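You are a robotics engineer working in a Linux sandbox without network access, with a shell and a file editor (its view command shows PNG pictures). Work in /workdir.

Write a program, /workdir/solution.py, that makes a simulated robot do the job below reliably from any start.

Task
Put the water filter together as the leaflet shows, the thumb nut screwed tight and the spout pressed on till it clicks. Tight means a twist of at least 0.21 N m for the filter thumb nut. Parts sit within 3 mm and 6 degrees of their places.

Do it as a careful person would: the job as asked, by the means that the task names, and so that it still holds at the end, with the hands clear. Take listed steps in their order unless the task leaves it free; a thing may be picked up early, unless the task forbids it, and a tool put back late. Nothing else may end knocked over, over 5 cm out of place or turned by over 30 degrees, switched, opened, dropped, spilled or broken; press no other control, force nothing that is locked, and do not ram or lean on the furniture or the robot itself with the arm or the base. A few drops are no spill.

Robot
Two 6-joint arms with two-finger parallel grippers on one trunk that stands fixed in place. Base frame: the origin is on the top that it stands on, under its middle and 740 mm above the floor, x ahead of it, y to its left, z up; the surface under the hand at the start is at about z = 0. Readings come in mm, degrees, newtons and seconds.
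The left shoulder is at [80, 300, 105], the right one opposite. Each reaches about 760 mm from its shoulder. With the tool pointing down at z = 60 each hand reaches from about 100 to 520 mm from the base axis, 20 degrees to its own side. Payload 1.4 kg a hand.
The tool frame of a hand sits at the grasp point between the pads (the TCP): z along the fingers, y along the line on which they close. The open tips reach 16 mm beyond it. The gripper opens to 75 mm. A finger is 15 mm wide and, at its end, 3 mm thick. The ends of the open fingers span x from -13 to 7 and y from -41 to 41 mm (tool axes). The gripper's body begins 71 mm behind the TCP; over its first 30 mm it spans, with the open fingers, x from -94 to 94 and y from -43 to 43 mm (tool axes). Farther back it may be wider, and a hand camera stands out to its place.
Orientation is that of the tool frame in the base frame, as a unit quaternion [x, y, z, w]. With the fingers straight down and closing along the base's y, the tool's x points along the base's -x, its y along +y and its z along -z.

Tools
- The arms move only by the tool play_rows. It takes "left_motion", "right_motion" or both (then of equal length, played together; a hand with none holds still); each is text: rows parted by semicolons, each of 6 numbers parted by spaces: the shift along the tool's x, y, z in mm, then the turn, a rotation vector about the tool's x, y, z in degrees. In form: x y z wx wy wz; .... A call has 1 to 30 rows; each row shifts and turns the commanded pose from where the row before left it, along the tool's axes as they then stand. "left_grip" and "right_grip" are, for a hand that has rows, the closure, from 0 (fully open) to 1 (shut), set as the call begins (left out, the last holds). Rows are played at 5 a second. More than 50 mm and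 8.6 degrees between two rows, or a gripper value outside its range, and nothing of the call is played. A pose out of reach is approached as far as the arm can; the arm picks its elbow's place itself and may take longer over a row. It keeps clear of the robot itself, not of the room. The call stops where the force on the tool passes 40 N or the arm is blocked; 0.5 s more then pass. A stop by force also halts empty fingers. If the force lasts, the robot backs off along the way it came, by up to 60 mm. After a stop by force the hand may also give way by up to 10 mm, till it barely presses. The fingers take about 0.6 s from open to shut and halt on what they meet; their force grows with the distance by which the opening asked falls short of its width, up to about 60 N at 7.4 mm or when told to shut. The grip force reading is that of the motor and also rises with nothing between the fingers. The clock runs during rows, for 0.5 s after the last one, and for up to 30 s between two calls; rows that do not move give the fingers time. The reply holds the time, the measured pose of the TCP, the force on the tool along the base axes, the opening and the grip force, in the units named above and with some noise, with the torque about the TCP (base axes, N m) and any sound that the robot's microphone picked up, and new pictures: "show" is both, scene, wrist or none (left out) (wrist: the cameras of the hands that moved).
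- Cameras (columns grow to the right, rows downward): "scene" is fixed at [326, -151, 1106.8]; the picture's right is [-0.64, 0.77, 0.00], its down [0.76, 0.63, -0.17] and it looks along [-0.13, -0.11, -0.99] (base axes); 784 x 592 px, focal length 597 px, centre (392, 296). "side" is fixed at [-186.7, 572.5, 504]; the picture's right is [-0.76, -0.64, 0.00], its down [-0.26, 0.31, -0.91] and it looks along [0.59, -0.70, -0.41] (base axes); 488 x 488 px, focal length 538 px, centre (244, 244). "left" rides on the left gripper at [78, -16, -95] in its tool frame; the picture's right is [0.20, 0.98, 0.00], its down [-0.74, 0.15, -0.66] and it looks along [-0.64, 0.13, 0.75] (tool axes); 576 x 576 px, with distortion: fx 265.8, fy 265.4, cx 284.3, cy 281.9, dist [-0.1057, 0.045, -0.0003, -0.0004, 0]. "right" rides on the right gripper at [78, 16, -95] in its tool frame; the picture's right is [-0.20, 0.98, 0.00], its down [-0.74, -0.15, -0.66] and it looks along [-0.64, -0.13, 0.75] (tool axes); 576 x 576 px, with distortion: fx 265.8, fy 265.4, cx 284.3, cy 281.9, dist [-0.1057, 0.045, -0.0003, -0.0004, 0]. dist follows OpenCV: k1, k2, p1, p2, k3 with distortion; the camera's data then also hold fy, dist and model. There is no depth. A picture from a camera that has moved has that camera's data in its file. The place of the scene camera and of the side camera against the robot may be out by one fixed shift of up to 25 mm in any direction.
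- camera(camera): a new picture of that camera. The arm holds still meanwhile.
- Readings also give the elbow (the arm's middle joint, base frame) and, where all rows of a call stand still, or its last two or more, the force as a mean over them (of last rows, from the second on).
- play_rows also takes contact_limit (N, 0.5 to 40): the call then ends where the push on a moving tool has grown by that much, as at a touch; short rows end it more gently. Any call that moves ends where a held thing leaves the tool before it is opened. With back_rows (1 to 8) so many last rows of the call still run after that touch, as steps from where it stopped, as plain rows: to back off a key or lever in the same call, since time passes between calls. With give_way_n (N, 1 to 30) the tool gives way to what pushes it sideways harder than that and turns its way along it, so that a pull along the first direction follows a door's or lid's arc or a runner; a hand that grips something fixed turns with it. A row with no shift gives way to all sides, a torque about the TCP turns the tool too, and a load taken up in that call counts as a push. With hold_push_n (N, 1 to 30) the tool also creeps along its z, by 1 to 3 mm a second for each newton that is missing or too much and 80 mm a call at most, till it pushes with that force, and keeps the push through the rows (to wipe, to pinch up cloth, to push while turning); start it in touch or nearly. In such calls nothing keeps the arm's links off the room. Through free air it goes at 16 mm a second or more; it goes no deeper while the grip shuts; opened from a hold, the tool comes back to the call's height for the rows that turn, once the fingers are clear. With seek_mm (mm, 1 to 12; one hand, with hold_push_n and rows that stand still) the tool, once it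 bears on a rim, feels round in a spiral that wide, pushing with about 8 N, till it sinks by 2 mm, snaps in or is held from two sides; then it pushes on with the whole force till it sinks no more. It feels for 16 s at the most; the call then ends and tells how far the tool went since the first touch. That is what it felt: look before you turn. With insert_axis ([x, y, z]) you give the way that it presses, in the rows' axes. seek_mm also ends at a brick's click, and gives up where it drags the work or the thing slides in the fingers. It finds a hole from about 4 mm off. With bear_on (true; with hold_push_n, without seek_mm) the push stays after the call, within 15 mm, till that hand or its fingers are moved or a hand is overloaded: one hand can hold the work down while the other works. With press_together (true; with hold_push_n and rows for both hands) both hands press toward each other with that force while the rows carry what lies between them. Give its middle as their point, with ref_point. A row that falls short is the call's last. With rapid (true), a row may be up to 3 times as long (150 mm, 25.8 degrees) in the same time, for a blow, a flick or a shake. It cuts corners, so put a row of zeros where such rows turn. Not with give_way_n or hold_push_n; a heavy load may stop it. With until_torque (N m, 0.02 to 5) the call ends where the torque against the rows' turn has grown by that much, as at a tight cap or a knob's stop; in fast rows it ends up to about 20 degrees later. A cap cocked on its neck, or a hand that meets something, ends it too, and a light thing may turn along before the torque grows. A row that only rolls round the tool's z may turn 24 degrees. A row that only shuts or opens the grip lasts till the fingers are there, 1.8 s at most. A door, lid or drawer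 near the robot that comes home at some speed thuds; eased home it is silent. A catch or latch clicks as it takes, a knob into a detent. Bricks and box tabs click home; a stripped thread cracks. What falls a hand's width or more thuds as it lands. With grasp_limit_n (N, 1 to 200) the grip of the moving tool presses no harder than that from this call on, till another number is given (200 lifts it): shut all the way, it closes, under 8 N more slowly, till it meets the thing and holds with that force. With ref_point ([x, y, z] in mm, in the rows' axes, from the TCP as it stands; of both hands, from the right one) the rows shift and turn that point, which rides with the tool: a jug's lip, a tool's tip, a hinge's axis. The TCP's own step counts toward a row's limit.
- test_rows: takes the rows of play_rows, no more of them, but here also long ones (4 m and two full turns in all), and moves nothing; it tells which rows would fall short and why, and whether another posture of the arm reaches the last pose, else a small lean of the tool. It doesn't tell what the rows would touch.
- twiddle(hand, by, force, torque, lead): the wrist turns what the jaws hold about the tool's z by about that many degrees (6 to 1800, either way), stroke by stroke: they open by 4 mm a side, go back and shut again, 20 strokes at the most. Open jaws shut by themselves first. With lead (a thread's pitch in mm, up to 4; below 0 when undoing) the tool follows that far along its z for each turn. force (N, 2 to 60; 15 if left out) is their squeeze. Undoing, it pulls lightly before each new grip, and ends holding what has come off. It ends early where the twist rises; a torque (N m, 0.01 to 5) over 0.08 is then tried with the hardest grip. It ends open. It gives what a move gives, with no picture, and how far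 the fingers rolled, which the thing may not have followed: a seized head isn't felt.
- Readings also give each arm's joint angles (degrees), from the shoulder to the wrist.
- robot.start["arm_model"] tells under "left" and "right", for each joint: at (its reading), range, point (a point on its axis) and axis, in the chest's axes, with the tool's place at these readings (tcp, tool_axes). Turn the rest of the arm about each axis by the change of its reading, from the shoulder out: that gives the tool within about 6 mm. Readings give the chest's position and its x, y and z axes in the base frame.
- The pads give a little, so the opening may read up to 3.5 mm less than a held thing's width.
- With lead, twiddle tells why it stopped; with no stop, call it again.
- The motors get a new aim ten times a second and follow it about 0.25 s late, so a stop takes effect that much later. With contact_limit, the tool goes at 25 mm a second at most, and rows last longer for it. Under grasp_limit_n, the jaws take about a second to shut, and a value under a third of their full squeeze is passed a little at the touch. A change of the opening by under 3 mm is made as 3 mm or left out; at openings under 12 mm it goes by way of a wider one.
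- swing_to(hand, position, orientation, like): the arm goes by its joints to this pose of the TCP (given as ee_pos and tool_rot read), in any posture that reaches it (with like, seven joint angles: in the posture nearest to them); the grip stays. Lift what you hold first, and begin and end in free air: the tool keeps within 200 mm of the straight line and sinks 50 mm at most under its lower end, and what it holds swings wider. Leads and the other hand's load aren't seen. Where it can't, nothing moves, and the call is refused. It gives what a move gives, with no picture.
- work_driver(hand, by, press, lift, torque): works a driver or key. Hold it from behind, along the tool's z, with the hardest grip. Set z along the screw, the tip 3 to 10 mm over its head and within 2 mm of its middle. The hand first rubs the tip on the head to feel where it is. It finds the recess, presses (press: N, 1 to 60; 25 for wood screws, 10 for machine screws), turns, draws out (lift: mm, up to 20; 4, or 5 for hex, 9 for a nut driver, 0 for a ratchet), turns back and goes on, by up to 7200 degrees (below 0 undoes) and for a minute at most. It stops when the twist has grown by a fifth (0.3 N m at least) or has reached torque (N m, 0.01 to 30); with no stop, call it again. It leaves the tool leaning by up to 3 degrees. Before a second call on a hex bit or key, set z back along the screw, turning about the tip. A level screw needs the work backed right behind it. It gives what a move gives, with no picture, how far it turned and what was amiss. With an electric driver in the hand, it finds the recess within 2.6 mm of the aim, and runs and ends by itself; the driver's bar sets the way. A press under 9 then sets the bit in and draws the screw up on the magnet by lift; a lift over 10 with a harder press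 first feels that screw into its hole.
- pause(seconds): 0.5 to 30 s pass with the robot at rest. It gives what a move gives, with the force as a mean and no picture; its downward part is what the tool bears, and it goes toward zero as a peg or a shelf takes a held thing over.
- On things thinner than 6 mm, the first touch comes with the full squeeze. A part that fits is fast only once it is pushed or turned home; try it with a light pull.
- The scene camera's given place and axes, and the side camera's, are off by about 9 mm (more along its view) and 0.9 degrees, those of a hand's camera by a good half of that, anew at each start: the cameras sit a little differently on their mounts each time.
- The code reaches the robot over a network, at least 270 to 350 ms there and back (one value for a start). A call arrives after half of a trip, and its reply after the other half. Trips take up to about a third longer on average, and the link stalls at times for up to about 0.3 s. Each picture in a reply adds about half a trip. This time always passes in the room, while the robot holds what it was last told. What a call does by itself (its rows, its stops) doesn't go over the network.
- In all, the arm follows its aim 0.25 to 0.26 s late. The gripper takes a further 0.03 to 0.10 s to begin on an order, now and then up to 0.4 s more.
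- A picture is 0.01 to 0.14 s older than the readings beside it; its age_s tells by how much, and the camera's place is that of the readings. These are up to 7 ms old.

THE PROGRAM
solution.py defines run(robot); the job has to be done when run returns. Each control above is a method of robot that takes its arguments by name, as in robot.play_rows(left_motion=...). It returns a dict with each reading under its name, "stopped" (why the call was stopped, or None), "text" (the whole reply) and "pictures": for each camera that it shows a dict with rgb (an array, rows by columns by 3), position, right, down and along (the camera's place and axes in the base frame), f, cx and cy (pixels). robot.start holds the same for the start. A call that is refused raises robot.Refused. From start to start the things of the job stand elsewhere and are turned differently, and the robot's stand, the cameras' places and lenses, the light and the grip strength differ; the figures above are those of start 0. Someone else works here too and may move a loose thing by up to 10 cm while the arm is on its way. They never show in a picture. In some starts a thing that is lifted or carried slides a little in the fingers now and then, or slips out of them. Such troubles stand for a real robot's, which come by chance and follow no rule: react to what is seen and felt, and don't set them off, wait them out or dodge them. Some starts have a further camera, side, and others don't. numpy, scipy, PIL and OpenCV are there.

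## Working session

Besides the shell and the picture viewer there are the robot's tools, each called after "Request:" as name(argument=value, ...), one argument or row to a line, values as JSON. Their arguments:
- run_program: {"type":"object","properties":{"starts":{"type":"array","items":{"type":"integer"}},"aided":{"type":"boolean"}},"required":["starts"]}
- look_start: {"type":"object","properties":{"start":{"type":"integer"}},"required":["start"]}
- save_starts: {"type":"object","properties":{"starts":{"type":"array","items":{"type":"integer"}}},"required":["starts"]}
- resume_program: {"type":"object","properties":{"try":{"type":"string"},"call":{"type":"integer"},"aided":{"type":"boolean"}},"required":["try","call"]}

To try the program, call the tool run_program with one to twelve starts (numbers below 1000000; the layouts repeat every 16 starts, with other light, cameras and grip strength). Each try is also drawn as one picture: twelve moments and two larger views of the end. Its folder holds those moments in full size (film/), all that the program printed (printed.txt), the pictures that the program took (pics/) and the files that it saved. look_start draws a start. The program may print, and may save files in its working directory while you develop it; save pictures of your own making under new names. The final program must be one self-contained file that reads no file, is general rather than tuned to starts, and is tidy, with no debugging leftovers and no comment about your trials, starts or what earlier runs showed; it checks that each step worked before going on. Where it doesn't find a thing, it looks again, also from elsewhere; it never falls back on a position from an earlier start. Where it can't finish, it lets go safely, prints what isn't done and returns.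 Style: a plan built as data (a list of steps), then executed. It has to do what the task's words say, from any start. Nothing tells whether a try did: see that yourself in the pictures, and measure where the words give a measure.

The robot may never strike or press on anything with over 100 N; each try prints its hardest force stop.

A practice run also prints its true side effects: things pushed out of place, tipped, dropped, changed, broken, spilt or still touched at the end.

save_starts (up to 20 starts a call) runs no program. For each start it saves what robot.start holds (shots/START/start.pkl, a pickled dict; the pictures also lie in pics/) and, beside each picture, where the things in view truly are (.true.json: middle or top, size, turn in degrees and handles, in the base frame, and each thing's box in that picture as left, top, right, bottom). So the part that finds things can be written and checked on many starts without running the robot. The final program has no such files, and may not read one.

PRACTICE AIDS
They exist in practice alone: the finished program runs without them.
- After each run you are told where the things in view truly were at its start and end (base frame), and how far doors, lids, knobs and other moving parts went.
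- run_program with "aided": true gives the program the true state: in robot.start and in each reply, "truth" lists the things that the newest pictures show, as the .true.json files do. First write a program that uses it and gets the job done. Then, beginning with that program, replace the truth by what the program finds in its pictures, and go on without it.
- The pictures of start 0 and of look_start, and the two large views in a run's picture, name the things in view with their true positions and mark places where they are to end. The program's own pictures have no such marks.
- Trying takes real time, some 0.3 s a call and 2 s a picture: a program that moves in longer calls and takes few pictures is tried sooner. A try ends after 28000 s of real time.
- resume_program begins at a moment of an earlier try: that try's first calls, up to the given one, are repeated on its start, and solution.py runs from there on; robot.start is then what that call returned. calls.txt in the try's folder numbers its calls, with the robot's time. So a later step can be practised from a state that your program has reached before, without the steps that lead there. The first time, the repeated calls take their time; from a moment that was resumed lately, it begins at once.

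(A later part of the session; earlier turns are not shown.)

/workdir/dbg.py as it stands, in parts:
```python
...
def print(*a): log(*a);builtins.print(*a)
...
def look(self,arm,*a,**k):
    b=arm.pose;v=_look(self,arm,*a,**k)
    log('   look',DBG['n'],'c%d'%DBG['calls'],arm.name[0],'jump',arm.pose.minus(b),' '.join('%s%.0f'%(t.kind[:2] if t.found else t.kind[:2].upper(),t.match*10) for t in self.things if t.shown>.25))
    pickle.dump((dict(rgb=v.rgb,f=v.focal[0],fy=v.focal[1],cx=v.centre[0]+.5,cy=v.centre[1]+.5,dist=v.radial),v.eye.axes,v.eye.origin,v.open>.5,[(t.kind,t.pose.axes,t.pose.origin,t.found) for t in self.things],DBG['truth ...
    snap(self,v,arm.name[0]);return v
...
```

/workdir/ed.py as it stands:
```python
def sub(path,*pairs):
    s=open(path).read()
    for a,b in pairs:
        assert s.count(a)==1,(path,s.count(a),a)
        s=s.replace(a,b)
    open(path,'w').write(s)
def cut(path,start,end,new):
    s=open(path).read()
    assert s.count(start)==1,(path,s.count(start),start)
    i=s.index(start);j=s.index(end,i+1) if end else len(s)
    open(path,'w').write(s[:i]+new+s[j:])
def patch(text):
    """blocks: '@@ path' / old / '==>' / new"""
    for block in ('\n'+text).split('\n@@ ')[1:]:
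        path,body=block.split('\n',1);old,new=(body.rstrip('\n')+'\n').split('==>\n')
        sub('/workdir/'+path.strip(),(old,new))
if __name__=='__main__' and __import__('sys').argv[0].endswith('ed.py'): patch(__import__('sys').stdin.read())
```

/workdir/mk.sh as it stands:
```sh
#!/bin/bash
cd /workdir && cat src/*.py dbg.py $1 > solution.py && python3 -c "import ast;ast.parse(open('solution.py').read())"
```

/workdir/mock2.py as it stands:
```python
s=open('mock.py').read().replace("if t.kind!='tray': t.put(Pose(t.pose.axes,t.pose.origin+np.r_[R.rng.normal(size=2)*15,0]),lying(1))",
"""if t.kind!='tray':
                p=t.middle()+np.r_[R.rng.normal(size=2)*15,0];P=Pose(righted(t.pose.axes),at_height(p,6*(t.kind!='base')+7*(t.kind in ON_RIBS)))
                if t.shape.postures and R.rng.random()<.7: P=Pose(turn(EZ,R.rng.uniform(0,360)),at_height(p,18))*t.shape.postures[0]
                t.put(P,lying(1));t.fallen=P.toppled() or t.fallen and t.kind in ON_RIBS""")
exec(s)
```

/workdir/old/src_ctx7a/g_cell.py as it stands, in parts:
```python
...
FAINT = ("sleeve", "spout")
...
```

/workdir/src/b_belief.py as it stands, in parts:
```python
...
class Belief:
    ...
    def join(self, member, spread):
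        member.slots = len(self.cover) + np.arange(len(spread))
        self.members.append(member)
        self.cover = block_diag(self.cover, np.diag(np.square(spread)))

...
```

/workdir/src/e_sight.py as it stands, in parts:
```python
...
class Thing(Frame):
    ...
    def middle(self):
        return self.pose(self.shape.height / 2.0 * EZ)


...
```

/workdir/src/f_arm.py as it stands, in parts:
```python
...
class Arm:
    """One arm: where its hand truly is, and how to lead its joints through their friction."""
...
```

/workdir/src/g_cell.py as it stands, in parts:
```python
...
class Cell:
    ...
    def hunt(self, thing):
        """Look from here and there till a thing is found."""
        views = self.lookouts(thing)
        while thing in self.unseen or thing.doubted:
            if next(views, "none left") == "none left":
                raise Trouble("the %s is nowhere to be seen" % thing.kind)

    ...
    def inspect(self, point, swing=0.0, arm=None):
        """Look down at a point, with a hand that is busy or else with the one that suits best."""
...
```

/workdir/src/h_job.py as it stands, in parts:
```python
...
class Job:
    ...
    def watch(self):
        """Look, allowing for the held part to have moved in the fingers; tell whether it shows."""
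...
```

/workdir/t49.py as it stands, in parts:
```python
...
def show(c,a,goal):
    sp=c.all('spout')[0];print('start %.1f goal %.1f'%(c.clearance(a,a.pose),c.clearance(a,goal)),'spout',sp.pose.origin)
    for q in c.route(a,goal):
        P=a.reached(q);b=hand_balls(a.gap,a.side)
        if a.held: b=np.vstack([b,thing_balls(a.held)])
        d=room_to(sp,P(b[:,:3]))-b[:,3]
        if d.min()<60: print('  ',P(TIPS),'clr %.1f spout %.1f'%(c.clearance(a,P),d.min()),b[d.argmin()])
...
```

View /workdir/v/a.png

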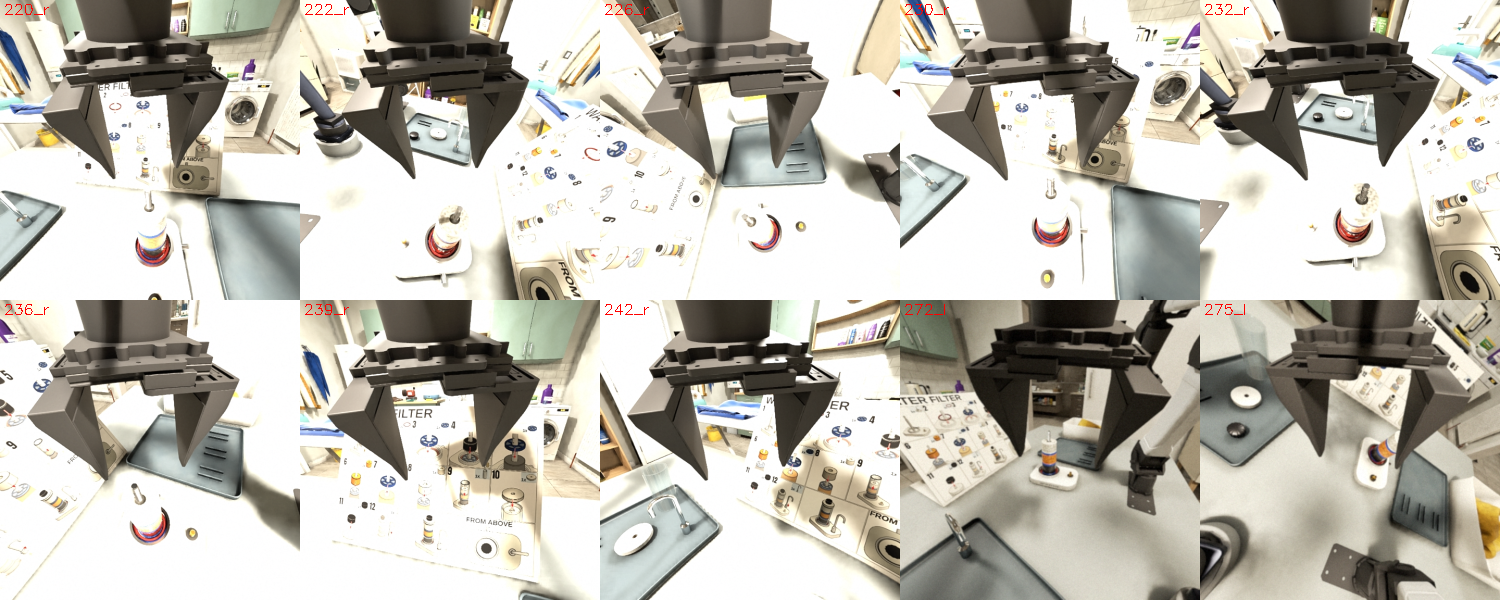

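```bash
cd /workdir && cat > t60.py <<'EOF'
import glob,cv2,numpy as np,os
seen={}
for r in sorted(glob.glob('runs/0*_start*')):
    s=int(r.split('start')[1])
    for cam in ('left','right'):
        fs=sorted(glob.glob(r+'/pics/*_%s.png'%cam),key=lambda f:int(os.path.basename(f).split('_')[0]))
        if len(fs)<20 : continue
        if (s,cam) in seen: continue
        v=[]
        for f in fs[:90:6]:
            im=cv2.imread(f)[:230:4,::4]
            v.append(((im.min(2)>246).mean(),np.percentile(im.mean(2),70)))
        v=np.array(v);seen[s,cam]=(v[:,0].mean(),v[:,0].max(),np.median(v[:,1]),r[5:8])
L=sorted(seen.items(),key=lambda kv:-kv[1][2]-100*kv[1][0])
print(len(L))
print(' '.join('%s_%d%s:%.2f/%.2f/%.0f'%(v[3],k[0],k[1][0],v[0],v[1],v[2]) for k,v in L))
EOF
python3 t60.py; ls shots | tr '\n' ' '
```

```text
75
045_77r:0.50/0.83/255 033_45r:0.05/0.16/234 044_61r:0.09/0.33/227 037_103l:0.05/0.26/226 033_27r:0.06/0.16/223 031_38r:0.03/0.08/225 044_70r:0.04/0.13/220 038_48r:0.04/0.12/219 038_55l:0.02/0.05/218 038_52r:0.03/0.08/214 045_79l:0.06/0.25/211 044_64r:0.04/0.10/212 045_74r:0.02/0.10/213 045_77l:0.02/0.08/212 044_75r:0.02/0.12/212 038_60r:0.04/0.11/209 033_119l:0.02/0.10/209 038_59r:0.01/0.08/209 033_47l:0.02/0.08/206 031_39r:0.01/0.05/205 033_119r:0.03/0.08/203 031_40r:0.01/0.06/203 038_55r:0.03/0.06/200 037_104r:0.00/0.01/201 045_76r:0.03/0.11/198 045_81r:0.01/0.07/200 044_63l:0.01/0.08/199 044_69r:0.01/0.08/198 038_54r:0.00/0.00/199 031_35l:0.00/0.00/199 033_50r:0.00/0.03/198 033_106r:0.01/0.04/197 038_56r:0.01/0.07/196 038_51l:0.01/0.11/195 031_39l:0.01/0.08/195 030_16r:0.01/0.05/194 037_101r:0.00/0.00/195 045_73r:0.01/0.08/193 033_20r:0.01/0.04/193 033_111l:0.01/0.07/192 038_53r:0.01/0.06/192 031_36r:0.01/0.04/192 044_68r:0.01/0.06/190 044_65r:0.00/0.03/190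 031_43r:0.00/0.01/188 045_83l:0.00/0.02/186 031_32r:0.00/0.01/186 031_35r:0.02/0.05/185 045_80r:0.00/0.01/186 037_108r:0.01/0.05/185 038_57r:0.00/0.01/184 045_72r:0.00/0.05/181 031_41r:0.00/0.04/181 038_58r:0.00/0.00/181 044_71l:0.00/0.01/180 031_33r:0.00/0.01/180 045_78r:0.00/0.01/180 033_46r:0.00/0.01/179 033_47r:0.02/0.08/177 038_51r:0.03/0.10/174 033_44r:0.00/0.00/175 031_42r:0.00/0.01/175 037_103r:0.00/0.00/172 044_62r:0.00/0.00/171 031_42l:0.00/0.00/171 038_49r:0.00/0.01/170 044_67l:0.00/0.00/166 031_37r:0.00/0.00/165 045_91r:0.00/0.00/163 044_71r:0.00/0.00/154 044_67r:0.00/0.02/146 045_83r:0.00/0.01/141 033_111r:0.00/0.00/136 045_79r:0.00/0.00/132 044_63r:0.00/0.00/131
0 1 10 100 101 102 103 104 105 106 107 108 109 11 110 111 112 113 114 115 116 117 118 119 12 13 14 15 16 17 18 19 2 20 21 22 23 24 25 26 27 28 29 3 30 31 4 5 6 7 8 9 
```

```bash
cd /workdir && cat > t61.py <<'EOF'
import glob,cv2,numpy as np,os,sys
L=[]
for r in sorted(glob.glob('shots/*')):
    s=int(r.split('/')[1])
    if len(sys.argv)>1 and s<int(sys.argv[1]): continue
    for cam in ('left','right','scene'):
        im=cv2.imread(r+'/pics/000_%s.png'%cam)
        if im is None: continue
        im=im[:230:2,::2] if cam!='scene' else im[::2,::2]
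        L.append(((im.min(2)>246).mean(),np.percentile(im.mean(2),85),s,cam[0]))
L.sort(key=lambda v:-v[1]-100*v[0])
print(len(L));print(' '.join('%d%s:%.2f/%.0f'%(v[2],v[3],v[0],v[1]) for v in L[:22]));print(' '.join('%d%s:%.2f/%.0f'%(v[2],v[3],v[0],v[1]) for v in L[-12:]))
EOF
python3 t61.py; ls runs/045_start77/pics | sort -n | head -8; python3 -c "
import cv2,numpy as np,glob,os
r='runs/045_start77'
for f in sorted(glob.glob(r+'/pics/*.png'),key=lambda f:int(os.path.basename(f).split('_')[0]))[:24]:
    im=cv2.imread(f)[:230];print(os.path.basename(f)[:5],'%.2f'%(im.min(2)>246).mean(),end=' ')
"; cat runs/045_start77/pics/220_right.json
```

```text
156
5r:0.21/253 27r:0.10/246 9r:0.02/248 117l:0.02/244 103l:0.07/234 119l:0.10/229 19r:0.12/227 3l:0.10/225 15l:0.08/224 13r:0.08/223 16l:0.00/229 14l:0.00/227 8l:0.00/226 113r:0.00/225 107r:0.00/224 28r:0.01/220 29s:0.03/218 105l:0.00/221 9l:0.00/220 22l:0.00/220 27l:0.00/220 29l:0.00/219
116s:0.00/164 6l:0.00/162 3r:0.00/162 31s:0.00/161 11r:0.00/159 23r:0.00/159 19s:0.00/155 111r:0.00/154 31r:0.00/154 6s:0.00/151 102s:0.00/149 7r:0.00/125
000_left.json
000_left.png
000_right.json
000_right.png
000_scene.json
000_scene.png
000_side.json
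000_side.png
000_s 0.00 000_l 0.00 000_r 0.50 000_s 0.08 007_s 0.00 011_r 0.47 014_r 0.57 020_r 0.76 023_r 0.43 026_r 0.37 030_r 0.42 035_l 0.01 041_l 0.00 044_l 0.03 048_r 0.63 051_s 0.00 055_r 0.32 057_r 0.34 063_r 0.29 066_r 0.70 068_r 0.75 070_r 0.71 076_r 0.73 080_r 0.43 {"position": [228.4, -233.5, 278.2], "right": [-0.1193, 0.9886, 0.0919], "down": [0.4923, -0.0215, 0.8701], "along": [0.8622, 0.1491, -0.4842], "f": 265.8, "cx": 284.3, "cy": 281.9, "fy": 265.4, "dist": [-0.1057, 0.045, -0.0003, -0.0004, 0], "model": "radial", "age_s": 0.03}
```

```bash
cd /workdir && python3 ed.py <<'EOF'
@@ src/c_view.py
    def trace(self, points, halves):
==>
    def glare(self):
        """The share of the picture that is burnt out to plain white."""
        return np.average(self.smooth.min(2) > 246.0, weights=self.open)

    def trace(self, points, halves):
@@ src/f_arm.py
        self.held, self.other, self.finger_looks, self.parked, self.heard = None, None, 0, False, ""
==>
        self.held, self.other, self.parked, self.heard = None, None, False, ""
        self.finger_looks, self.glare = 0, 0.0

    def dazzled(self):
        """Whether its camera is so overexposed that white things hardly show."""
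        return self.glare > 0.2
@@ src/g_cell.py
        view.in_front = arm.held if arm.gap > 28.0 else None
==>
        view.in_front = arm.held if arm.gap > 28.0 else None
        arm.glare += 0.3 * (view.glare() - arm.glare)
@@ src/g_cell.py
        """Look down at a point, with a hand that is busy or else with the one that suits best."""
        for arm in [arm] if arm else sorted(self.arms, key=lambda arm: abs(np.linalg.norm(point - arm.stand) - 400.0)):
==>
        """Look down at a point with a given hand, unless it is empty and dazzled, or else with the one that suits best."""
        arms = sorted(self.arms, key=lambda each: abs(np.linalg.norm(point - each.stand) - 400.0))
        if arm:
            arms = [arm] if arm.held else sorted((arm, arm.other), key=Arm.dazzled)
        for arm in arms:
@@ src/h_job.py
        if seen > self.watch() and thing.kind not in FAINT:
==>
        if seen > self.watch() and thing.kind not in FAINT and not arm.dazzled():
@@ src/h_job.py
        for swing in (50.0, -50.0):
            if not thing.found:
                cell.hunt(self.base)
                views += filter(None, [cell.inspect(thing.middle(), swing, arm)])
==>
        for swing, hand in ((50.0, arm), (-50.0, arm), (0.0, arm.other)):
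            if not thing.found:
                cell.hunt(self.base)
                views += filter(None, [cell.inspect(thing.middle(), swing, hand)])
EOF
cat xf.py; sed -n 60,120p dbg.py; grep -h "seat \|scan" runs/033*/log.txt runs/039*/log.txt | awk '{print $1,$2,$3}' | awk '{k=$1" "$2; if($1=="scan"||$2=="scan") k="scan"; c[k]++} END{for(k in c) print k,c[k]}' | head
```

```text
LOAD,FROM,UPTO=None,0,16
def run(robot):
    robot=Spy(robot)
    job=load(LOAD,robot) if LOAD else Job(Cell(robot))
    t0=time.process_time()
    for k in range(FROM,UPTO):
        log('== step',k,PLAN[k][0],'call',DBG['calls'],'t %.0f'%(DBG.get('last') or {}).get('time',0),'cpu %.0f'%(time.process_time()-t0))
        try:
            carry_out(job,*PLAN[k])
        except (Trouble,robot.Refused) as e:
            print('STOPPED',k,repr(e)); save(job,'fail')
            with suppress(Trouble,robot.Refused): job.leave_off()
            return
        if k==0: report(job.cell)
        save(job,'p%d'%k)
    print('DONE t %.0f'%DBG['last']['time'])
def save(obj,name):
    _module()
    pickle.dump((obj,dict(DBG,last=None)),open(name+'.pkl','wb'));log('saved',name,'at call',DBG['calls'])
def load(path,robot):
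    _module()
    obj,d=pickle.load(open('/workdir/runs/'+path+'.pkl','rb'));DBG.update(d)
    cell=getattr(obj,'cell',obj)
    for t in cell.things: t.shape=SHAPES[t.kind]
    for t in cell.things+[a.fingers for a in cell.arms]: t.__dict__.setdefault('fallen',False);t.__dict__.setdefault('hints',[]);t.__dict__.setdefault('home',t.pose.origin);t.__dict__.setdefault('pointing',np.zeros(3))
    for o in [cell]+cell.arms: o.robot=robot
    obj.__dict__.setdefault('shunned',[]);obj.__dict__.setdefault('setbacks',0)
    for t in cell.all('ribs'): t.put(t.pose,np.zeros(6))
    return obj
def note(*a): log('  ',*a)
def note_offset(job,arm,tag=''):
    t=arm.held;b=job.base;cell=job.cell
    J=t.jacobian()[:3]-levered(b.jacobian(),t.pose.origin-b.pose.origin)[:3]
    R=turn(EZ,arm.q[0]).T
    log('   to',tag,'c%d'%DBG['calls'],np.round(R@(t.pose.origin-b.pose.origin),1),'sd',np.sqrt(np.diag(R@J@cell.belief.cover@J.T@R.T)),'tilt',R[:2,:2]@np.degrees(t.pose.axes[:2,2]),'F',R@arm.force)
_send=Arm.send
def send(self,commands,*a,**k):
    ok=_send(self,commands,*a,**k)
    with open('joints.pkl','ab') as f: pickle.dump((self.name,DBG['calls'],ok,np.array(commands[-1]),self.q.copy(),self.force,self.torque),f)
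    return ok
Arm.send=send
seat True 183
```

```bash
cd /workdir && sed -i "s/    for o in \[cell\]+cell.arms: o.robot=robot/    for o in [cell]+cell.arms: o.robot=robot;o.__dict__.setdefault('glare',0.)/; s/'jump',arm.pose.minus(b),/'g%.2f'%arm.glare,'jump',arm.pose.minus(b),/" dbg.py && export OMP_NUM_THREADS=1 && python3 mock2.py 031_start35/p0 1 0.05 3 2>&1 | tail -1; ./mk.sh xf.py; tail -3 solution.py
```

```text
3 DONE 425 19s
        if k==0: report(job.cell)
        save(job,'p%d'%k)
    print('DONE t %.0f'%DBG['last']['time'])
```

Request:
save_starts(
  starts=[200,201,202,203,204,205,206,207,208,209,211,212,213,214,215,216,217,218,219,220],
)

```text
shots/200: start.pkl, pics/000_scene.true.json, pics/000_right.true.json, pics/000_left.true.json, pics/000_side.true.json
shots/201: start.pkl, pics/000_scene.true.json, pics/000_right.true.json, pics/000_left.true.json, pics/000_side.true.json
shots/202: start.pkl, pics/000_scene.true.json, pics/000_right.true.json, pics/000_left.true.json, pics/000_side.true.json
shots/203: start.pkl, pics/000_scene.true.json, pics/000_right.true.json, pics/000_left.true.json, pics/000_side.true.json
shots/204: start.pkl, pics/000_scene.true.json, pics/000_right.true.json, pics/000_left.true.json, pics/000_side.true.json
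shots/205: start.pkl, pics/000_scene.true.json, pics/000_right.true.json, pics/000_left.true.json, pics/000_side.true.json
shots/206: start.pkl, pics/000_scene.true.json, pics/000_right.true.json, pics/000_left.true.json, pics/000_side.true.json
shots/207: start.pkl, pics/000_scene.true.json, pics/000_right.true.json, pics/000_left.true.json, pics/000_side.true.json
shots/208: start.pkl, pics/000_scene.true.json, pics/000_right.true.json, pics/000_left.true.json, pics/000_side.true.json
shots/209: start.pkl, pics/000_scene.true.json, pics/000_right.true.json, pics/000_left.true.json, pics/000_side.true.json
shots/211: start.pkl, pics/000_scene.true.json, pics/000_right.true.json, pics/000_left.true.json, pics/000_side.true.json
shots/212: start.pkl, pics/000_scene.true.json, pics/000_right.true.json, pics/000_left.true.json, pics/000_side.true.json
shots/213: start.pkl, pics/000_scene.true.json, pics/000_right.true.json, pics/000_left.true.json, pics/000_side.true.json
shots/214: start.pkl, pics/000_scene.true.json, pics/000_right.true.json, pics/000_left.true.json, pics/000_side.true.json
shots/215: start.pkl, pics/000_scene.true.json, pics/000_right.true.json, pics/000_left.true.json, pics/000_side.true.json
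shots/216: start.pkl, pics/000_scene.true.json, pics/000_right.true.json, pics/000_left.true.json, pics/000_side.true.json
shots/217: start.pkl, pics/000_scene.true.json, pics/000_right.true.json, pics/000_left.true.json, pics/000_side.true.json
shots/218: start.pkl, pics/000_scene.true.json, pics/000_right.true.json, pics/000_left.true.json, pics/000_side.true.json
shots/219: start.pkl, pics/000_scene.true.json, pics/000_right.true.json, pics/000_left.true.json, pics/000_side.true.json
shots/220: start.pkl, pics/000_scene.true.json, pics/000_right.true.json, pics/000_left.true.json, pics/000_side.true.json
```

Request:
save_starts(
  starts=[221,222,223,224,225,227,228,229,230,231,232,233,234,235,236,237,238,239,240,241],
)

```text
shots/221: start.pkl, pics/000_scene.true.json, pics/000_right.true.json, pics/000_left.true.json, pics/000_side.true.json
shots/222: start.pkl, pics/000_scene.true.json, pics/000_right.true.json, pics/000_left.true.json, pics/000_side.true.json
shots/223: start.pkl, pics/000_scene.true.json, pics/000_right.true.json, pics/000_left.true.json, pics/000_side.true.json
shots/224: start.pkl, pics/000_scene.true.json, pics/000_right.true.json, pics/000_left.true.json, pics/000_side.true.json
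shots/225: start.pkl, pics/000_scene.true.json, pics/000_right.true.json, pics/000_left.true.json, pics/000_side.true.json
shots/227: start.pkl, pics/000_scene.true.json, pics/000_right.true.json, pics/000_left.true.json, pics/000_side.true.json
shots/228: start.pkl, pics/000_scene.true.json, pics/000_right.true.json, pics/000_left.true.json, pics/000_side.true.json
shots/229: start.pkl, pics/000_scene.true.json, pics/000_right.true.json, pics/000_left.true.json, pics/000_side.true.json
shots/230: start.pkl, pics/000_scene.true.json, pics/000_right.true.json, pics/000_left.true.json, pics/000_side.true.json
shots/231: start.pkl, pics/000_scene.true.json, pics/000_right.true.json, pics/000_left.true.json, pics/000_side.true.json
shots/232: start.pkl, pics/000_scene.true.json, pics/000_right.true.json, pics/000_left.true.json, pics/000_side.true.json
shots/233: start.pkl, pics/000_scene.true.json, pics/000_right.true.json, pics/000_left.true.json, pics/000_side.true.json
shots/234: start.pkl, pics/000_scene.true.json, pics/000_right.true.json, pics/000_left.true.json, pics/000_side.true.json
shots/235: start.pkl, pics/000_scene.true.json, pics/000_right.true.json, pics/000_left.true.json, pics/000_side.true.json
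shots/236: start.pkl, pics/000_scene.true.json, pics/000_right.true.json, pics/000_left.true.json, pics/000_side.true.json
shots/237: start.pkl, pics/000_scene.true.json, pics/000_right.true.json, pics/000_left.true.json, pics/000_side.true.json
shots/238: start.pkl, pics/000_scene.true.json, pics/000_right.true.json, pics/000_left.true.json, pics/000_side.true.json
shots/239: start.pkl, pics/000_scene.true.json, pics/000_right.true.json, pics/000_left.true.json, pics/000_side.true.json
shots/240: start.pkl, pics/000_scene.true.json, pics/000_right.true.json, pics/000_left.true.json, pics/000_side.true.json
shots/241: start.pkl, pics/000_scene.true.json, pics/000_right.true.json, pics/000_left.true.json, pics/000_side.true.json
```

```bash
cd /workdir; python3 t61.py 200
```

```text
120
222r:0.27/253 200r:0.19/252 222s:0.17/251 233l:0.09/248 237l:0.05/248 228r:0.04/231 211l:0.04/230 229l:0.00/229 231l:0.01/227 235r:0.00/227 220l:0.00/225 234r:0.00/224 236r:0.00/223 223l:0.03/217 216r:0.00/219 211s:0.02/217 230s:0.04/214 217l:0.00/216 234l:0.00/216 221r:0.00/214 215s:0.01/213 221s:0.03/211
230l:0.00/171 225s:0.00/170 223s:0.00/169 202l:0.00/169 239r:0.00/169 228s:0.00/168 227s:0.00/168 227r:0.00/164 208s:0.00/161 218r:0.00/160 205s:0.00/158 213s:0.00/154
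```

Request:
run_program(
  starts=[77,222,200,5],
)

```text
start 77: the program ran to its end; ended at 1712 s after 611 calls; force stops 0; side effects: none; picture: runs/048_start77/film.png
truly, at the start (base frame, mm): filter base middle [321.0, -220.0, 82.0], turned -171.0 degrees; seal ring middle [217.0, 210.0, 15.0], turned -98.0 degrees; strainer disc middle [260.0, -372.0, 17.0], turned -90.0 degrees; carbon cartridge middle [380.0, -440.0, 21.0], turned -90.0 degrees; strainer disc middle [260.0, -440.0, 17.0], turned -90.0 degrees; resin cartridge middle [380.0, -508.0, 21.0], turned -90.0 degrees; strainer disc middle [260.0, -508.0, 17.0], turned -90.0 degrees; mineral cartridge middle [380.0, -372.0, 21.0], turned -90.0 degrees; filter sleeve middle [375.0, 188.0, 64.0], turned -98.0 degrees; filter lid middle [283.0, 145.0, 14.0], turned -98.0 degrees; filter thumb nut middle [201.0, 101.0, 16.0], turned -98.0 degrees; filter spout middle [337.0, 77.0, 66.0], turned 172.0 degrees; cartridge tray middle [330.0, -440.0, 9.0], turned -90.0 degrees; housing tray middle [283.0, 145.0, 10.0], turned -98.0 degrees; filter leaflet middle [588.0, -161.0, 133.0], turned -92.0 degrees; small washing tub middle [315.0, -680.0, 45.0], turned -90.0 degrees
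truly, at the end (base frame, mm): filter base middle [321.0, -220.0, 82.0], turned -171.0 degrees; seal ring middle [341.0, -216.0, 24.0], turned -155.0 degrees; strainer disc middle [342.0, -217.0, 26.0], turned -38.0 degrees; carbon cartridge middle [342.0, -217.0, 44.0], turned -47.0 degrees; strainer disc middle [341.0, -217.0, 62.0], turned -38.0 degrees; resin cartridge middle [341.0, -217.0, 81.0], turned -70.0 degrees; strainer disc middle [341.0, -216.0, 99.0], turned -27.0 degrees; mineral cartridge middle [341.0, -217.0, 118.0], turned -60.0 degrees; filter sleeve middle [342.0, -216.0, 84.0], turned -177.0 degrees; filter lid middle [341.0, -217.0, 144.0], turned -153.0 degrees; filter thumb nut middle [341.0, -217.0, 162.0], turned 137.0 degrees; filter spout middle [251.0, -199.0, 14.0], turned 82.0 degrees; cartridge tray middle [330.0, -438.0, 9.0], turned -91.0 degrees; small washing tub middle [315.0, -680.0, 45.0], turned -90.0 degrees; small yellow t-shirt middle [326.0, -688.0, 36.0], its own corners (two of the hem, then the upper outer ends) [[301.0, -736.0, 5.0], [309.0, -668.0, 5.0], [294.0, -604.0, 5.0], [367.0, -733.0, 5.0]], the middle of its top edge [344.0, -628.0, 40.0], 19% lying open; housing tray middle [284.0, 145.0, 10.0], turned -98.0 degrees
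nut is not between the fingers
run the thumb nut down: the nut is not between the fingers
run the thumb nut down: the nut is not between the fingers
run the thumb nut down: the nut is not between the fingers
run the thumb nut down: the nut is not between the fingers
The thumb nut is tight: 0.35 N m.
set the spout on its nipple: the spout is no longer over its place
set the spout on its nipple: the spout is not on its pin
  ! 588 play_rows ['row 12 (row 12: the arm would meet the other arm; short by 30.0 mm and 4.0 degrees)']
set the spout on its nipple: the left arm was stopped (row 12 (row 12: the arm would meet the other arm; short by 30.0 mm and 4.0 degrees))
  ! 591 play_rows ['row 1 (row 1: the arm would meet the other arm; short by 6.0 mm and 1.0 degrees)']
set the spout on its nipple: the left arm was stopped (row 1 (row 1: the arm would meet the other arm; short by 6.0 mm and 1.0 degrees))
  ! 594 play_rows ['row 1 (row 1: the arm would meet the other arm; short by 7.0 mm and 1.0 degrees)']
set the spout on its nipple: the left arm was stopped (row 1 (row 1: the arm would meet the other arm; short by 7.0 mm and 1.0 degrees))
  ! 597 play_rows ['row 1 (row 1: the arm would meet the other arm; short by 6.0 mm and 1.0 degrees)']
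set the spout on its nipple: the left arm was stopped (row 1 (row 1: the arm would meet the other arm; short by 6.0 mm and 1.0 degrees))
  ! 600 play_rows ['row 1 (row 1: the arm would meet the other arm; short by 7.0 mm and 1.0 degrees)']
set the spout on its nipple: the left arm was stopped (row 1 (row 1: the arm would meet the other arm; short by 7.0 mm and 1.0 degrees))
  ! 603 play_rows ['row 1 (row 1: the arm would meet the other arm; short by 6.0 mm and 1.0 degrees)']
set the spout on its nipple: the left arm was stopped (row 1 (row 1: the arm would meet the other arm; short by 6.0 mm and 1.0 degrees))
  ! 606 play_rows ['row 1 (row 1: the arm would meet the other arm; short by 6.0 mm and 1.0 degrees)']
set the spout on its nipple: the left arm was stopped (row 1 (row 1: the arm would meet the other arm; short by 6.0 mm and 1.0 degrees))
  ! 609 play_rows ['row 1 (row 1: the arm would meet the other arm; short by 8.0 mm and 1.0 degrees)']
set the spout on its nipple: the left arm was stopped (row 1 (row 1: the arm would meet the other arm; short by 8.0 mm and 1.0 degrees))
STOPPED 13 Trouble('it went wrong 10 times')
  ! 611 play_rows ['row 1 (row 1: the arm would meet the other arm; short by 15.0 mm and 1.0 degrees)']

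start 222: the program ran to its end; ended at 1092 s after 406 calls; force stops 0; side effects: none; picture: runs/048_start222/film.png
truly, at the start (base frame, mm): filter base middle [286.0, -193.0, 82.0], turned -2.0 degrees; seal ring middle [154.0, 161.0, 15.0], turned -95.0 degrees; strainer disc middle [210.0, -422.0, 17.0], turned -90.0 degrees; carbon cartridge middle [330.0, -490.0, 21.0], turned -90.0 degrees; strainer disc middle [210.0, -490.0, 17.0], turned -90.0 degrees; resin cartridge middle [330.0, -558.0, 21.0], turned -90.0 degrees; strainer disc middle [210.0, -558.0, 17.0], turned -90.0 degrees; mineral cartridge middle [330.0, -422.0, 21.0], turned -90.0 degrees; filter sleeve middle [313.0, 148.0, 64.0], turned -95.0 degrees; filter lid middle [224.0, 100.0, 14.0], turned -95.0 degrees; filter thumb nut middle [144.0, 52.0, 16.0], turned -95.0 degrees; filter spout middle [281.0, 35.0, 66.0], turned 175.0 degrees; cartridge tray middle [280.0, -490.0, 9.0], turned -90.0 degrees; small washing tub middle [265.0, -730.0, 45.0], turned -90.0 degrees; small yellow t-shirt middle [276.0, -738.0, 36.0], its own corners (two of the hem, then the upper outer ends) [[251.0, -786.0, 5.0], [259.0, -718.0, 5.0], [244.0, -654.0, 5.0], [317.0, -783.0, 5.0]], the middle of its top edge [294.0, -678.0, 40.0], 19% lying open; housing tray middle [224.0, 100.0, 10.0], turned -95.0 degrees
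truly, at the end (base frame, mm): filter base middle [285.0, -193.0, 82.0], turned -1.0 degrees; seal ring middle [266.0, -193.0, 24.0], turned -145.0 degrees; strainer disc middle [265.0, -193.0, 26.0], turned -3.0 degrees; carbon cartridge middle [266.0, -193.0, 44.0], turned -25.0 degrees; strainer disc middle [265.0, -193.0, 62.0], turned -15.0 degrees; resin cartridge middle [266.0, -193.0, 81.0], turned -17.0 degrees; strainer disc middle [265.0, -193.0, 99.0], turned 0.0 degrees; mineral cartridge middle [265.0, -193.0, 118.0], turned -35.0 degrees; filter sleeve middle [266.0, -193.0, 84.0], turned -123.0 degrees; filter lid middle [266.0, -193.0, 144.0], turned -143.0 degrees; filter thumb nut middle [265.0, -193.0, 162.0], turned 157.0 degrees; filter spout middle [355.0, -195.0, 86.0], turned 0.0 degrees; cartridge tray middle [281.0, -489.0, 9.0], turned -90.0 degrees; small washing tub middle [265.0, -730.0, 45.0], turned -90.0 degrees; small yellow t-shirt middle [276.0, -738.0, 36.0], its own corners (two of the hem, then the upper outer ends) [[251.0, -786.0, 5.0], [259.0, -718.0, 5.0], [244.0, -654.0, 5.0], [317.0, -783.0, 5.0]], the middle of its top edge [294.0, -678.0, 40.0], 19% lying open; housing tray middle [224.0, 100.0, 10.0], turned -95.0 degrees
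  ! 178 play_rows ['stopped in row 6 (right hand): the held thing left the tool; the commanded pose is now the measured one']
fit the sleeve: the right arm was stopped (stopped in row 6 (right hand): the held thing left the tool; the commanded pose is now the measured one)
The thumb nut is tight: 0.34 N m.
DONE t 1092

start 200: the program ran to its end; ended at 1041 s after 393 calls; force stops 0; side effects: none; picture: runs/048_start200/film.png
truly, at the start (base frame, mm): filter base middle [356.0, -237.0, 82.0], turned -90.0 degrees; seal ring middle [247.0, 138.0, 15.0], turned -95.0 degrees; strainer disc middle [260.0, -472.0, 17.0], turned -90.0 degrees; carbon cartridge middle [380.0, -540.0, 21.0], turned -90.0 degrees; strainer disc middle [260.0, -540.0, 17.0], turned -90.0 degrees; resin cartridge middle [380.0, -608.0, 21.0], turned -90.0 degrees; strainer disc middle [260.0, -608.0, 17.0], turned -90.0 degrees; mineral cartridge middle [380.0, -472.0, 21.0], turned -90.0 degrees; filter sleeve middle [406.0, 125.0, 64.0], turned -95.0 degrees; filter lid middle [317.0, 77.0, 14.0], turned -95.0 degrees; filter thumb nut middle [238.0, 28.0, 16.0], turned -95.0 degrees; filter spout middle [374.0, 12.0, 66.0], turned 175.0 degrees; cartridge tray middle [330.0, -540.0, 9.0], turned -90.0 degrees; small washing tub middle [315.0, -780.0, 45.0], turned -90.0 degrees; small yellow t-shirt middle [326.0, -788.0, 36.0], its own corners (two of the hem, then the upper outer ends) [[301.0, -836.0, 5.0], [309.0, -768.0, 5.0], [294.0, -704.0, 5.0], [367.0, -833.0, 5.0]], the middle of its top edge [344.0, -728.0, 40.0], 19% lying open; housing tray middle [317.0, 77.0, 10.0], turned -95.0 degrees
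truly, at the end (base frame, mm): filter base middle [356.0, -237.0, 82.0], turned -90.0 degrees; seal ring middle [356.0, -217.0, 24.0], turned -144.0 degrees; strainer disc middle [356.0, -217.0, 26.0], turned -32.0 degrees; carbon cartridge middle [356.0, -217.0, 44.0], turned -39.0 degrees; strainer disc middle [356.0, -217.0, 62.0], turned -26.0 degrees; resin cartridge middle [356.0, -217.0, 81.0], turned -27.0 degrees; strainer disc middle [356.0, -217.0, 99.0], turned -16.0 degrees; mineral cartridge middle [356.0, -217.0, 118.0], turned -47.0 degrees; filter sleeve middle [356.0, -217.0, 84.0], turned -134.0 degrees; filter lid middle [356.0, -217.0, 144.0], turned -139.0 degrees; filter thumb nut middle [356.0, -217.0, 162.0], turned 165.0 degrees; filter spout middle [355.0, -306.0, 86.0], turned -91.0 degrees; cartridge tray middle [332.0, -540.0, 9.0], turned -90.0 degrees; housing tray middle [317.0, 77.0, 10.0], turned -95.0 degrees; small washing tub middle [315.0, -780.0, 45.0], turned -90.0 degrees; small yellow t-shirt middle [326.0, -788.0, 36.0], its own corners (two of the hem, then the upper outer ends) [[301.0, -836.0, 5.0], [309.0, -768.0, 5.0], [294.0, -704.0, 5.0], [367.0, -833.0, 5.0]], the middle of its top edge [344.0, -728.0, 40.0], 19% lying open
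The thumb nut is tight: 0.31 N m.
DONE t 1041

start 5: the program ran to its end; ended at 1104 s after 412 calls; force stops 0; side effects: none; picture: runs/048_start5/film.png
truly, at the start (base frame, mm): filter base middle [300.0, -262.0, 82.0], turned -20.0 degrees; seal ring middle [192.0, 183.0, 15.0], turned -82.0 degrees; strainer disc middle [210.0, -422.0, 17.0], turned -90.0 degrees; carbon cartridge middle [330.0, -490.0, 21.0], turned -90.0 degrees; strainer disc middle [210.0, -490.0, 17.0], turned -90.0 degrees; resin cartridge middle [330.0, -558.0, 21.0], turned -90.0 degrees; strainer disc middle [210.0, -558.0, 17.0], turned -90.0 degrees; mineral cartridge middle [330.0, -422.0, 21.0], turned -90.0 degrees; filter sleeve middle [351.0, 204.0, 64.0], turned -82.0 degrees; filter lid middle [274.0, 139.0, 14.0], turned -82.0 degrees; filter thumb nut middle [207.0, 74.0, 16.0], turned -82.0 degrees; filter spout middle [344.0, 88.0, 66.0], turned -172.0 degrees; small washing tub middle [265.0, -730.0, 45.0], turned -90.0 degrees; small yellow t-shirt middle [276.0, -738.0, 36.0], its own corners (two of the hem, then the upper outer ends) [[251.0, -786.0, 5.0], [259.0, -718.0, 5.0], [244.0, -654.0, 5.0], [317.0, -783.0, 5.0]], the middle of its top edge [294.0, -678.0, 40.0], 19% lying open; cartridge tray middle [280.0, -490.0, 9.0], turned -90.0 degrees; housing tray middle [274.0, 139.0, 10.0], turned -82.0 degrees
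truly, at the end (base frame, mm): filter base middle [299.0, -262.0, 82.0], turned -20.0 degrees; seal ring middle [281.0, -255.0, 24.0], turned -144.0 degrees; strainer disc middle [281.0, -256.0, 26.0], turned -18.0 degrees; carbon cartridge middle [281.0, -256.0, 44.0], turned -41.0 degrees; strainer disc middle [281.0, -256.0, 62.0], turned -25.0 degrees; resin cartridge middle [280.0, -256.0, 81.0], turned -31.0 degrees; strainer disc middle [281.0, -256.0, 99.0], turned -15.0 degrees; mineral cartridge middle [280.0, -255.0, 118.0], turned -52.0 degrees; filter sleeve middle [281.0, -255.0, 84.0], turned -138.0 degrees; filter lid middle [281.0, -255.0, 144.0], turned -132.0 degrees; filter thumb nut middle [281.0, -256.0, 162.0], turned 156.0 degrees; filter spout middle [365.0, -286.0, 86.0], turned -19.0 degrees; cartridge tray middle [281.0, -490.0, 9.0], turned -90.0 degrees; housing tray middle [274.0, 139.0, 10.0], turned -82.0 degrees; small washing tub middle [265.0, -730.0, 45.0], turned -90.0 degrees; small yellow t-shirt middle [276.0, -738.0, 36.0], its own corners (two of the hem, then the upper outer ends) [[251.0, -786.0, 5.0], [259.0, -718.0, 5.0], [244.0, -654.0, 5.0], [317.0, -783.0, 5.0]], the middle of its top edge [294.0, -678.0, 40.0], 19% lying open
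The thumb nut is tight: 0.35 N m.
DONE t 1104
```

```bash
cd /workdir && for s in 222 200 5 77; do grep -o " r g[0-9.]*" runs/048_start$s/log.txt | awk '{v=substr($2,2); s+=v; if(v>m)m=v} END{print s/NR,m}'; grep "veil\|seat False" runs/048_start$s/log.txt | cut -c1-90; done; grep -n "== step" runs/048_start77/log.txt; awk '/== step 13/,0' runs/048_start77/log.txt | cut -c1-170 | head -75
```

```text
0.0842975 0.21
   veil 0.88 [-134.4  -66.   286.7]
0.114248 0.21
   veil 0.76 [-149.7  -39.2  287.6]
0.106293 0.27
   veil 0.80 [-149.1  -25.7  285.8]
0.513041 0.62
   veil 0.75 [-81.  147.4 329.2]
   seat False 0.26 [-0.  0. 27.]
1:== step 0 find the parts call 0 t 0 cpu 0
27:== step 1 fit the seal ring call 32 t 127 cpu 14
48:== step 2 fit the first strainer disc call 56 t 185 cpu 18
66:== step 3 fit the carbon cartridge call 76 t 234 cpu 22
84:== step 4 fit the second strainer disc call 95 t 279 cpu 26
103:== step 5 fit the resin cartridge call 115 t 325 cpu 28
122:== step 6 fit the third strainer disc call 135 t 372 cpu 31
140:== step 7 fit the mineral cartridge call 155 t 418 cpu 34
163:== step 8 fit the sleeve call 179 t 481 cpu 39
199:== step 9 fit the lid call 233 t 651 cpu 49
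221:== step 10 set the thumb nut on the rod call 259 t 728 cpu 55
258:== step 11 run the thumb nut down call 315 t 880 cpu 75
362:== step 12 screw the thumb nut tight call 466 t 1280 cpu 109
382:== step 13 set the spout on its nipple call 489 t 1329 cpu 110
== step 13 set the spout on its nipple call 489 t 1329 cpu 110
   look 152 c493 l g0.02 jump [ 0.  -0.1  0.  -0.   0.   0. ] tr10 sp8
   look 153 c496 l g0.01 jump [ 0.1  0.  -0.1 -0.   0.   0.1] tr9 ba6 re7 mi9 li9 di9 nu7 sp8 sl6
   choose spout [-40.  -16.5 -43.  -16.5 -46.1 -16.5 -51.5   3.9 -24.1   7.5 -28.4   6.5 -33.1   5.5 -38.5   4.5]
   look 154 c501 r g0.61 jump [-0.6 -0.3 -0.4 -0.1  0.2 -0. ] tr10 sp7
   look 155 c503 r g0.59 jump [-0.5  0.4 -0.3  0.   0.1  0. ] tr10 ba7 sp8
   at [ 0.2  0.2  1.8  1.  -0.5 -1.2]
   gap 7.0
   look 156 c509 r g0.59 jump [-0.2 -0.2 -0.5 -0.1  0.1 -0. ] tr10 ba7 CA5 SP5
   slid? False 0.47 -> 0.37 [ 1.   0.   5.5 -0.  -5.  -0. ]
   in hand [ 1.1 -1.6  1.3  0.9  0.3 -0.3] [-1.6 -3.8]
   look 157 c511 r g0.58 jump [-0.   0.1  0.2  0.  -0.1  0. ] BA5 tr9 re9 CA6 SP3 SL1
   slid? False 0.33 -> 0.40 [16.2  0.  -3.8 -0.  10.  -0. ]
   look 158 c513 r g0.55 jump [-0.1 -0.  -0.1  0.   0.  -0.1] ba6 tr9 re9 MI6 LI3 ri9 CA5 sp5 SL3
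   look 159 c515 r g0.56 jump [ 0.1  0.2  0.1  0.1 -0.  -0. ] BA4 tr9 RE7 RI3 CA6 SP4 SL2
   slid? False 0.40 -> 0.45 [14.  -0.  -3.5  0.   5.  -0. ]
   look 160 c517 r g0.54 jump [-0.3 -0.2 -0.2 -0.   0.1 -0.1] BA5 tr9 re7 MI6 LI3 ri7 di9 CA4 sp6 SL4
   look 161 c519 r g0.55 jump [ 0.2 -0.5  0.2 -0.1 -0.1 -0.1] ba7 tr10 re7 mi8 LI4 ri5 CA3 nu8 SP4 sl5
   look 162 c522 r g0.55 jump [-0.2  0.6 -0.2  0.2  0.1  0. ] BA4 tr9 re9 RI2 SP3 SL1
   slid? False 0.35 -> 0.52 [ -2.9  -0.    5.7   0.  -10.   -0. ]
   to 47.0 c523 [-70.   15.   52.4] sd [1.2 0.5 0.8] tilt [-0.5  0. ] F [ 0.4 -0.5  8.4]
   look 163 c524 r g0.56 jump [ 0.6  0.1  0.4  0.  -0.2  0. ] BA4 tr9 re9 RI3 CA7 SP3 SL1
   slid? False 0.32 -> 0.41 [11.3 -0.   6.9  0.   5.   0. ]
set the spout on its nipple: the spout is no longer over its place
   look 164 c528 r g0.53 jump [-0.1 -0.4 -0.1 -0.1  0.  -0. ] BA6 tr10 re7 MI6 LI2 ri8 di8 CA4 SP5 SL4
   look 165 c530 r g0.55 jump [ 0.1 -0.3  0.2 -0.  -0.  -0.1] ba6 tr10 re7 mi8 LI4 ri5 CA3 nu8 SP4 sl5
   look 166 c533 r g0.55 jump [-0.2  0.6 -0.2  0.1  0.1  0.1] BA5 tr9 re9 RI2 SP4 SL1
   slid? False 0.41 -> 0.34 [16.7 -0.  -2.4 -0.  10.  -0. ]
   look 167 c535 r g0.53 jump [-0.2 -0.4 -0.2 -0.1  0.1 -0.1] ba5 tr10 re8 MI5 LI3 ri8 CA5 SP5 SL4
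   look 168 c537 r g0.53 jump [ 0.1  0.3  0.1  0.1 -0.   0.1] ba5 tr9 re9 ca7 SP5 SL1
   slid? True 0.45 -> 0.56 [-1.4  0.1 12.7  0.9 -4.9  1.3]
   to 47.0 c538 [-71.2  15.1  52.3] sd [2.1 0.8 0.8] tilt [-0.6 -0.1] F [ 1.1 -0.7  5. ]
   look 169 c539 r g0.54 jump [ 0.4 -0.   0.3 -0.  -0.1 -0. ] BA4 tr9 re9 RI2 ca7 SP5 SL0
   slid? False 0.48 -> 0.52 [ 0.6 -0.   8.8 -0.  -5.   0. ]
   to settled c542 [-62.   13.3  52.3] sd [2.2 1.2 0.9] tilt [-1.5 -0.3] F [-0.5 -0.7 10. ]
   to 30.0 c543 [-38.3  15.2  51.9] sd [2.2 1.2 0.9] tilt [-6.9 -0.8] F [-0.2  0.2 14. ]
   to 58.093542550956435 c544 [-70.3  15.   59. ] sd [2.3 1.2 0.9] tilt [ 0.1 -0.7] F [-2.1 -0.4 -3.6]
   look 170 c545 r g0.55 jump [ 0.1  0.1 -0.2  0.   0.   0. ] BA4 tr8 re9 mi8 LI3 RI5 ca7 SP3 SL4
   slid? False 0.32 -> 0.26 [15.8 -0.   2.3  0.   5.   0. ]
   to 30.0 c546 [-72.   14.5  34.2] sd [2.4 1.3 0.9] tilt [ 0.9 -0.7] F [-0.4  0.4  5.5]
   to 40.462934949740855 c547 [-71.   13.9  40.6] sd [2.4 1.2 0.9] tilt [-0.6 -0.3] F [ 1.9 -0.5  0.6]
   look 171 c548 r g0.57 jump [-0.2 -0.  -0.1 -0.   0.   0. ] ba4 tr7 re9 RI6 di9 ca8 SP3 SL3
   slid? False 0.29 -> 0.27 [-73.4   0.   -6.5  -0.  -45.   -0. ]
   to 30.0 c549 [-64.6  10.9  33.8] sd [2.4 1.7 0.9] tilt [-0.5 -0.2] F [-2.1 -0.7  3.4]
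   to 40.0886692851881 c550 [-68.6  15.   40.6] sd [2.6 1.4 0.9] tilt [-0.6 -0.5] F [2.5 0.9 1.3]
   look 172 c551 r g0.58 jump [ 0.1  0.6  0.2  0.1 -0.1  0.1] BA3 tr10 re10 RI5 ca7 SP4 SL3
   slid? False 0.40 -> 0.38 [21.6 -0.   4.9  0.   5.  -0. ]
   to 30.0 c552 [-71.7  16.   28.9] sd [2.7 1.4 0.9] tilt [ 2.7 -0.7] F [-0.8 -0.4 -0.6]
   look 173 c553 r g0.60 jump [-0.   0.1 -0.1 -0.   0.   0. ] ba3 tr8 re10 RI6 ca6 SP4
   slid? False 0.39 -> 0.41 [ 1.9 -0.   1.  -0.   0.   0. ]
   look 174 c556 r g0.59 jump [ 0.1 -0.5 -0.1 -0.2  0.  -0. ] ba4 tr8 re8 mi8 li6 ri7 di8 ca6 di7 SP5 sl5
   look 175 c560 l g0.01 jump [ 0.3  0.1 -0.   0.   0.   0.1] tr8 ba7 tr10 re8 mi7 li9 RI5 DI5 CA3 nu8 DI4 SP3 sl6
   look 176 c563 l g0.01 jump [ 0.8 -0.1 -0.1  0.  -0.2  0. ] ba8 RE5 li8 RI4 DI2 CA5 nu9 SP3 sl8
   look 177 c566 l g0.00 jump [-0.   0.3 -0.2  0.1  0.   0. ] TR4 ba6 re7 mi7 li9 RI4 di5 CA4 nu9 DI4 SP3 sl6
   seat False 0.26 [-0.  0. 27.]
   scan 0.09842306384015428 [73.4 -0.7 34. ]
set the spout on its nipple: the spout is not on its pin
   look 178 c571 r g0.57 jump [ 0.  -0.3  0.1 -0.1 -0.  -0.1] ba4 tr10 re9 mi8 LI4 ri6 di8 CA5 nu7 DI5 sl6
   look 179 c573 r g0.56 jump [-0.3 -0.3 -0.4 -0.   0.1 -0.1] ba6 re7 mi6 LI3 ri5 DI2 CA3 nu9 di7 SL4
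   look 180 c576 r g0.61 jump [ 0.   0.1 -0.   0.  -0.  -0. ] BA4 tr8 RE4 MI5 LI3 RI5 di6 CA3 nu8 DI6 sl5
   look 181 c579 r g0.60 jump [-0.1  0.1 -0.1 -0.   0.   0.1] tr8 LI1 nu9
   look 182 c582 r g0.60 jump [ 0.1  0.2  0.2  0.1 -0.  -0. ] tr10 BA3 RE3 LI4 nu9
   spotted base 0.67 [ 335.3 -222.5    0. ] -171
   spotted spout 0.42 [ 102.6 -427.2    5.5] 98
   look 183 c587 l g0.00 jump [-0.2 -0.   0.3 -0.1  0.1  0. ] tr10 ba6 mi8 li8 di9 nu8 sl5
  ! 588 play_rows ['row 12 (row 12: the arm would meet the other arm; short by 30.0 mm and 4.0 degrees)']
set the spout on its nipple: the left arm was stopped (row 12 (row 12: the arm would meet the other arm; short by 30.0 mm and 4.0 degrees))
  ! 591 play_rows ['row 1 (row 1: the arm would meet the other arm; short by 6.0 mm and 1.0 degrees)']
set the spout on its nipple: the left arm was stopped (row 1 (row 1: the arm would meet the other arm; short by 6.0 mm and 1.0 degrees))
  ! 594 play_rows ['row 1 (row 1: the arm would meet the other arm; short by 7.0 mm and 1.0 degrees)']
set the spout on its nipple: the left arm was stopped (row 1 (row 1: the arm would meet the other arm; short by 7.0 mm and 1.0 degrees))
  ! 597 play_rows ['row 1 (row 1: the arm would meet the other arm; short by 6.0 mm and 1.0 degrees)']
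set the spout on its nipple: the left arm was stopped (row 1 (row 1: the arm would meet the other arm; short by 6.0 mm and 1.0 degrees))
  ! 600 play_rows ['row 1 (row 1: the arm would meet the other arm; short by 7.0 mm and 1.0 degrees)']
set the spout on its nipple: the left arm was stopped (row 1 (row 1: the arm would meet the other arm; short by 7.0 mm and 1.0 degrees))
```

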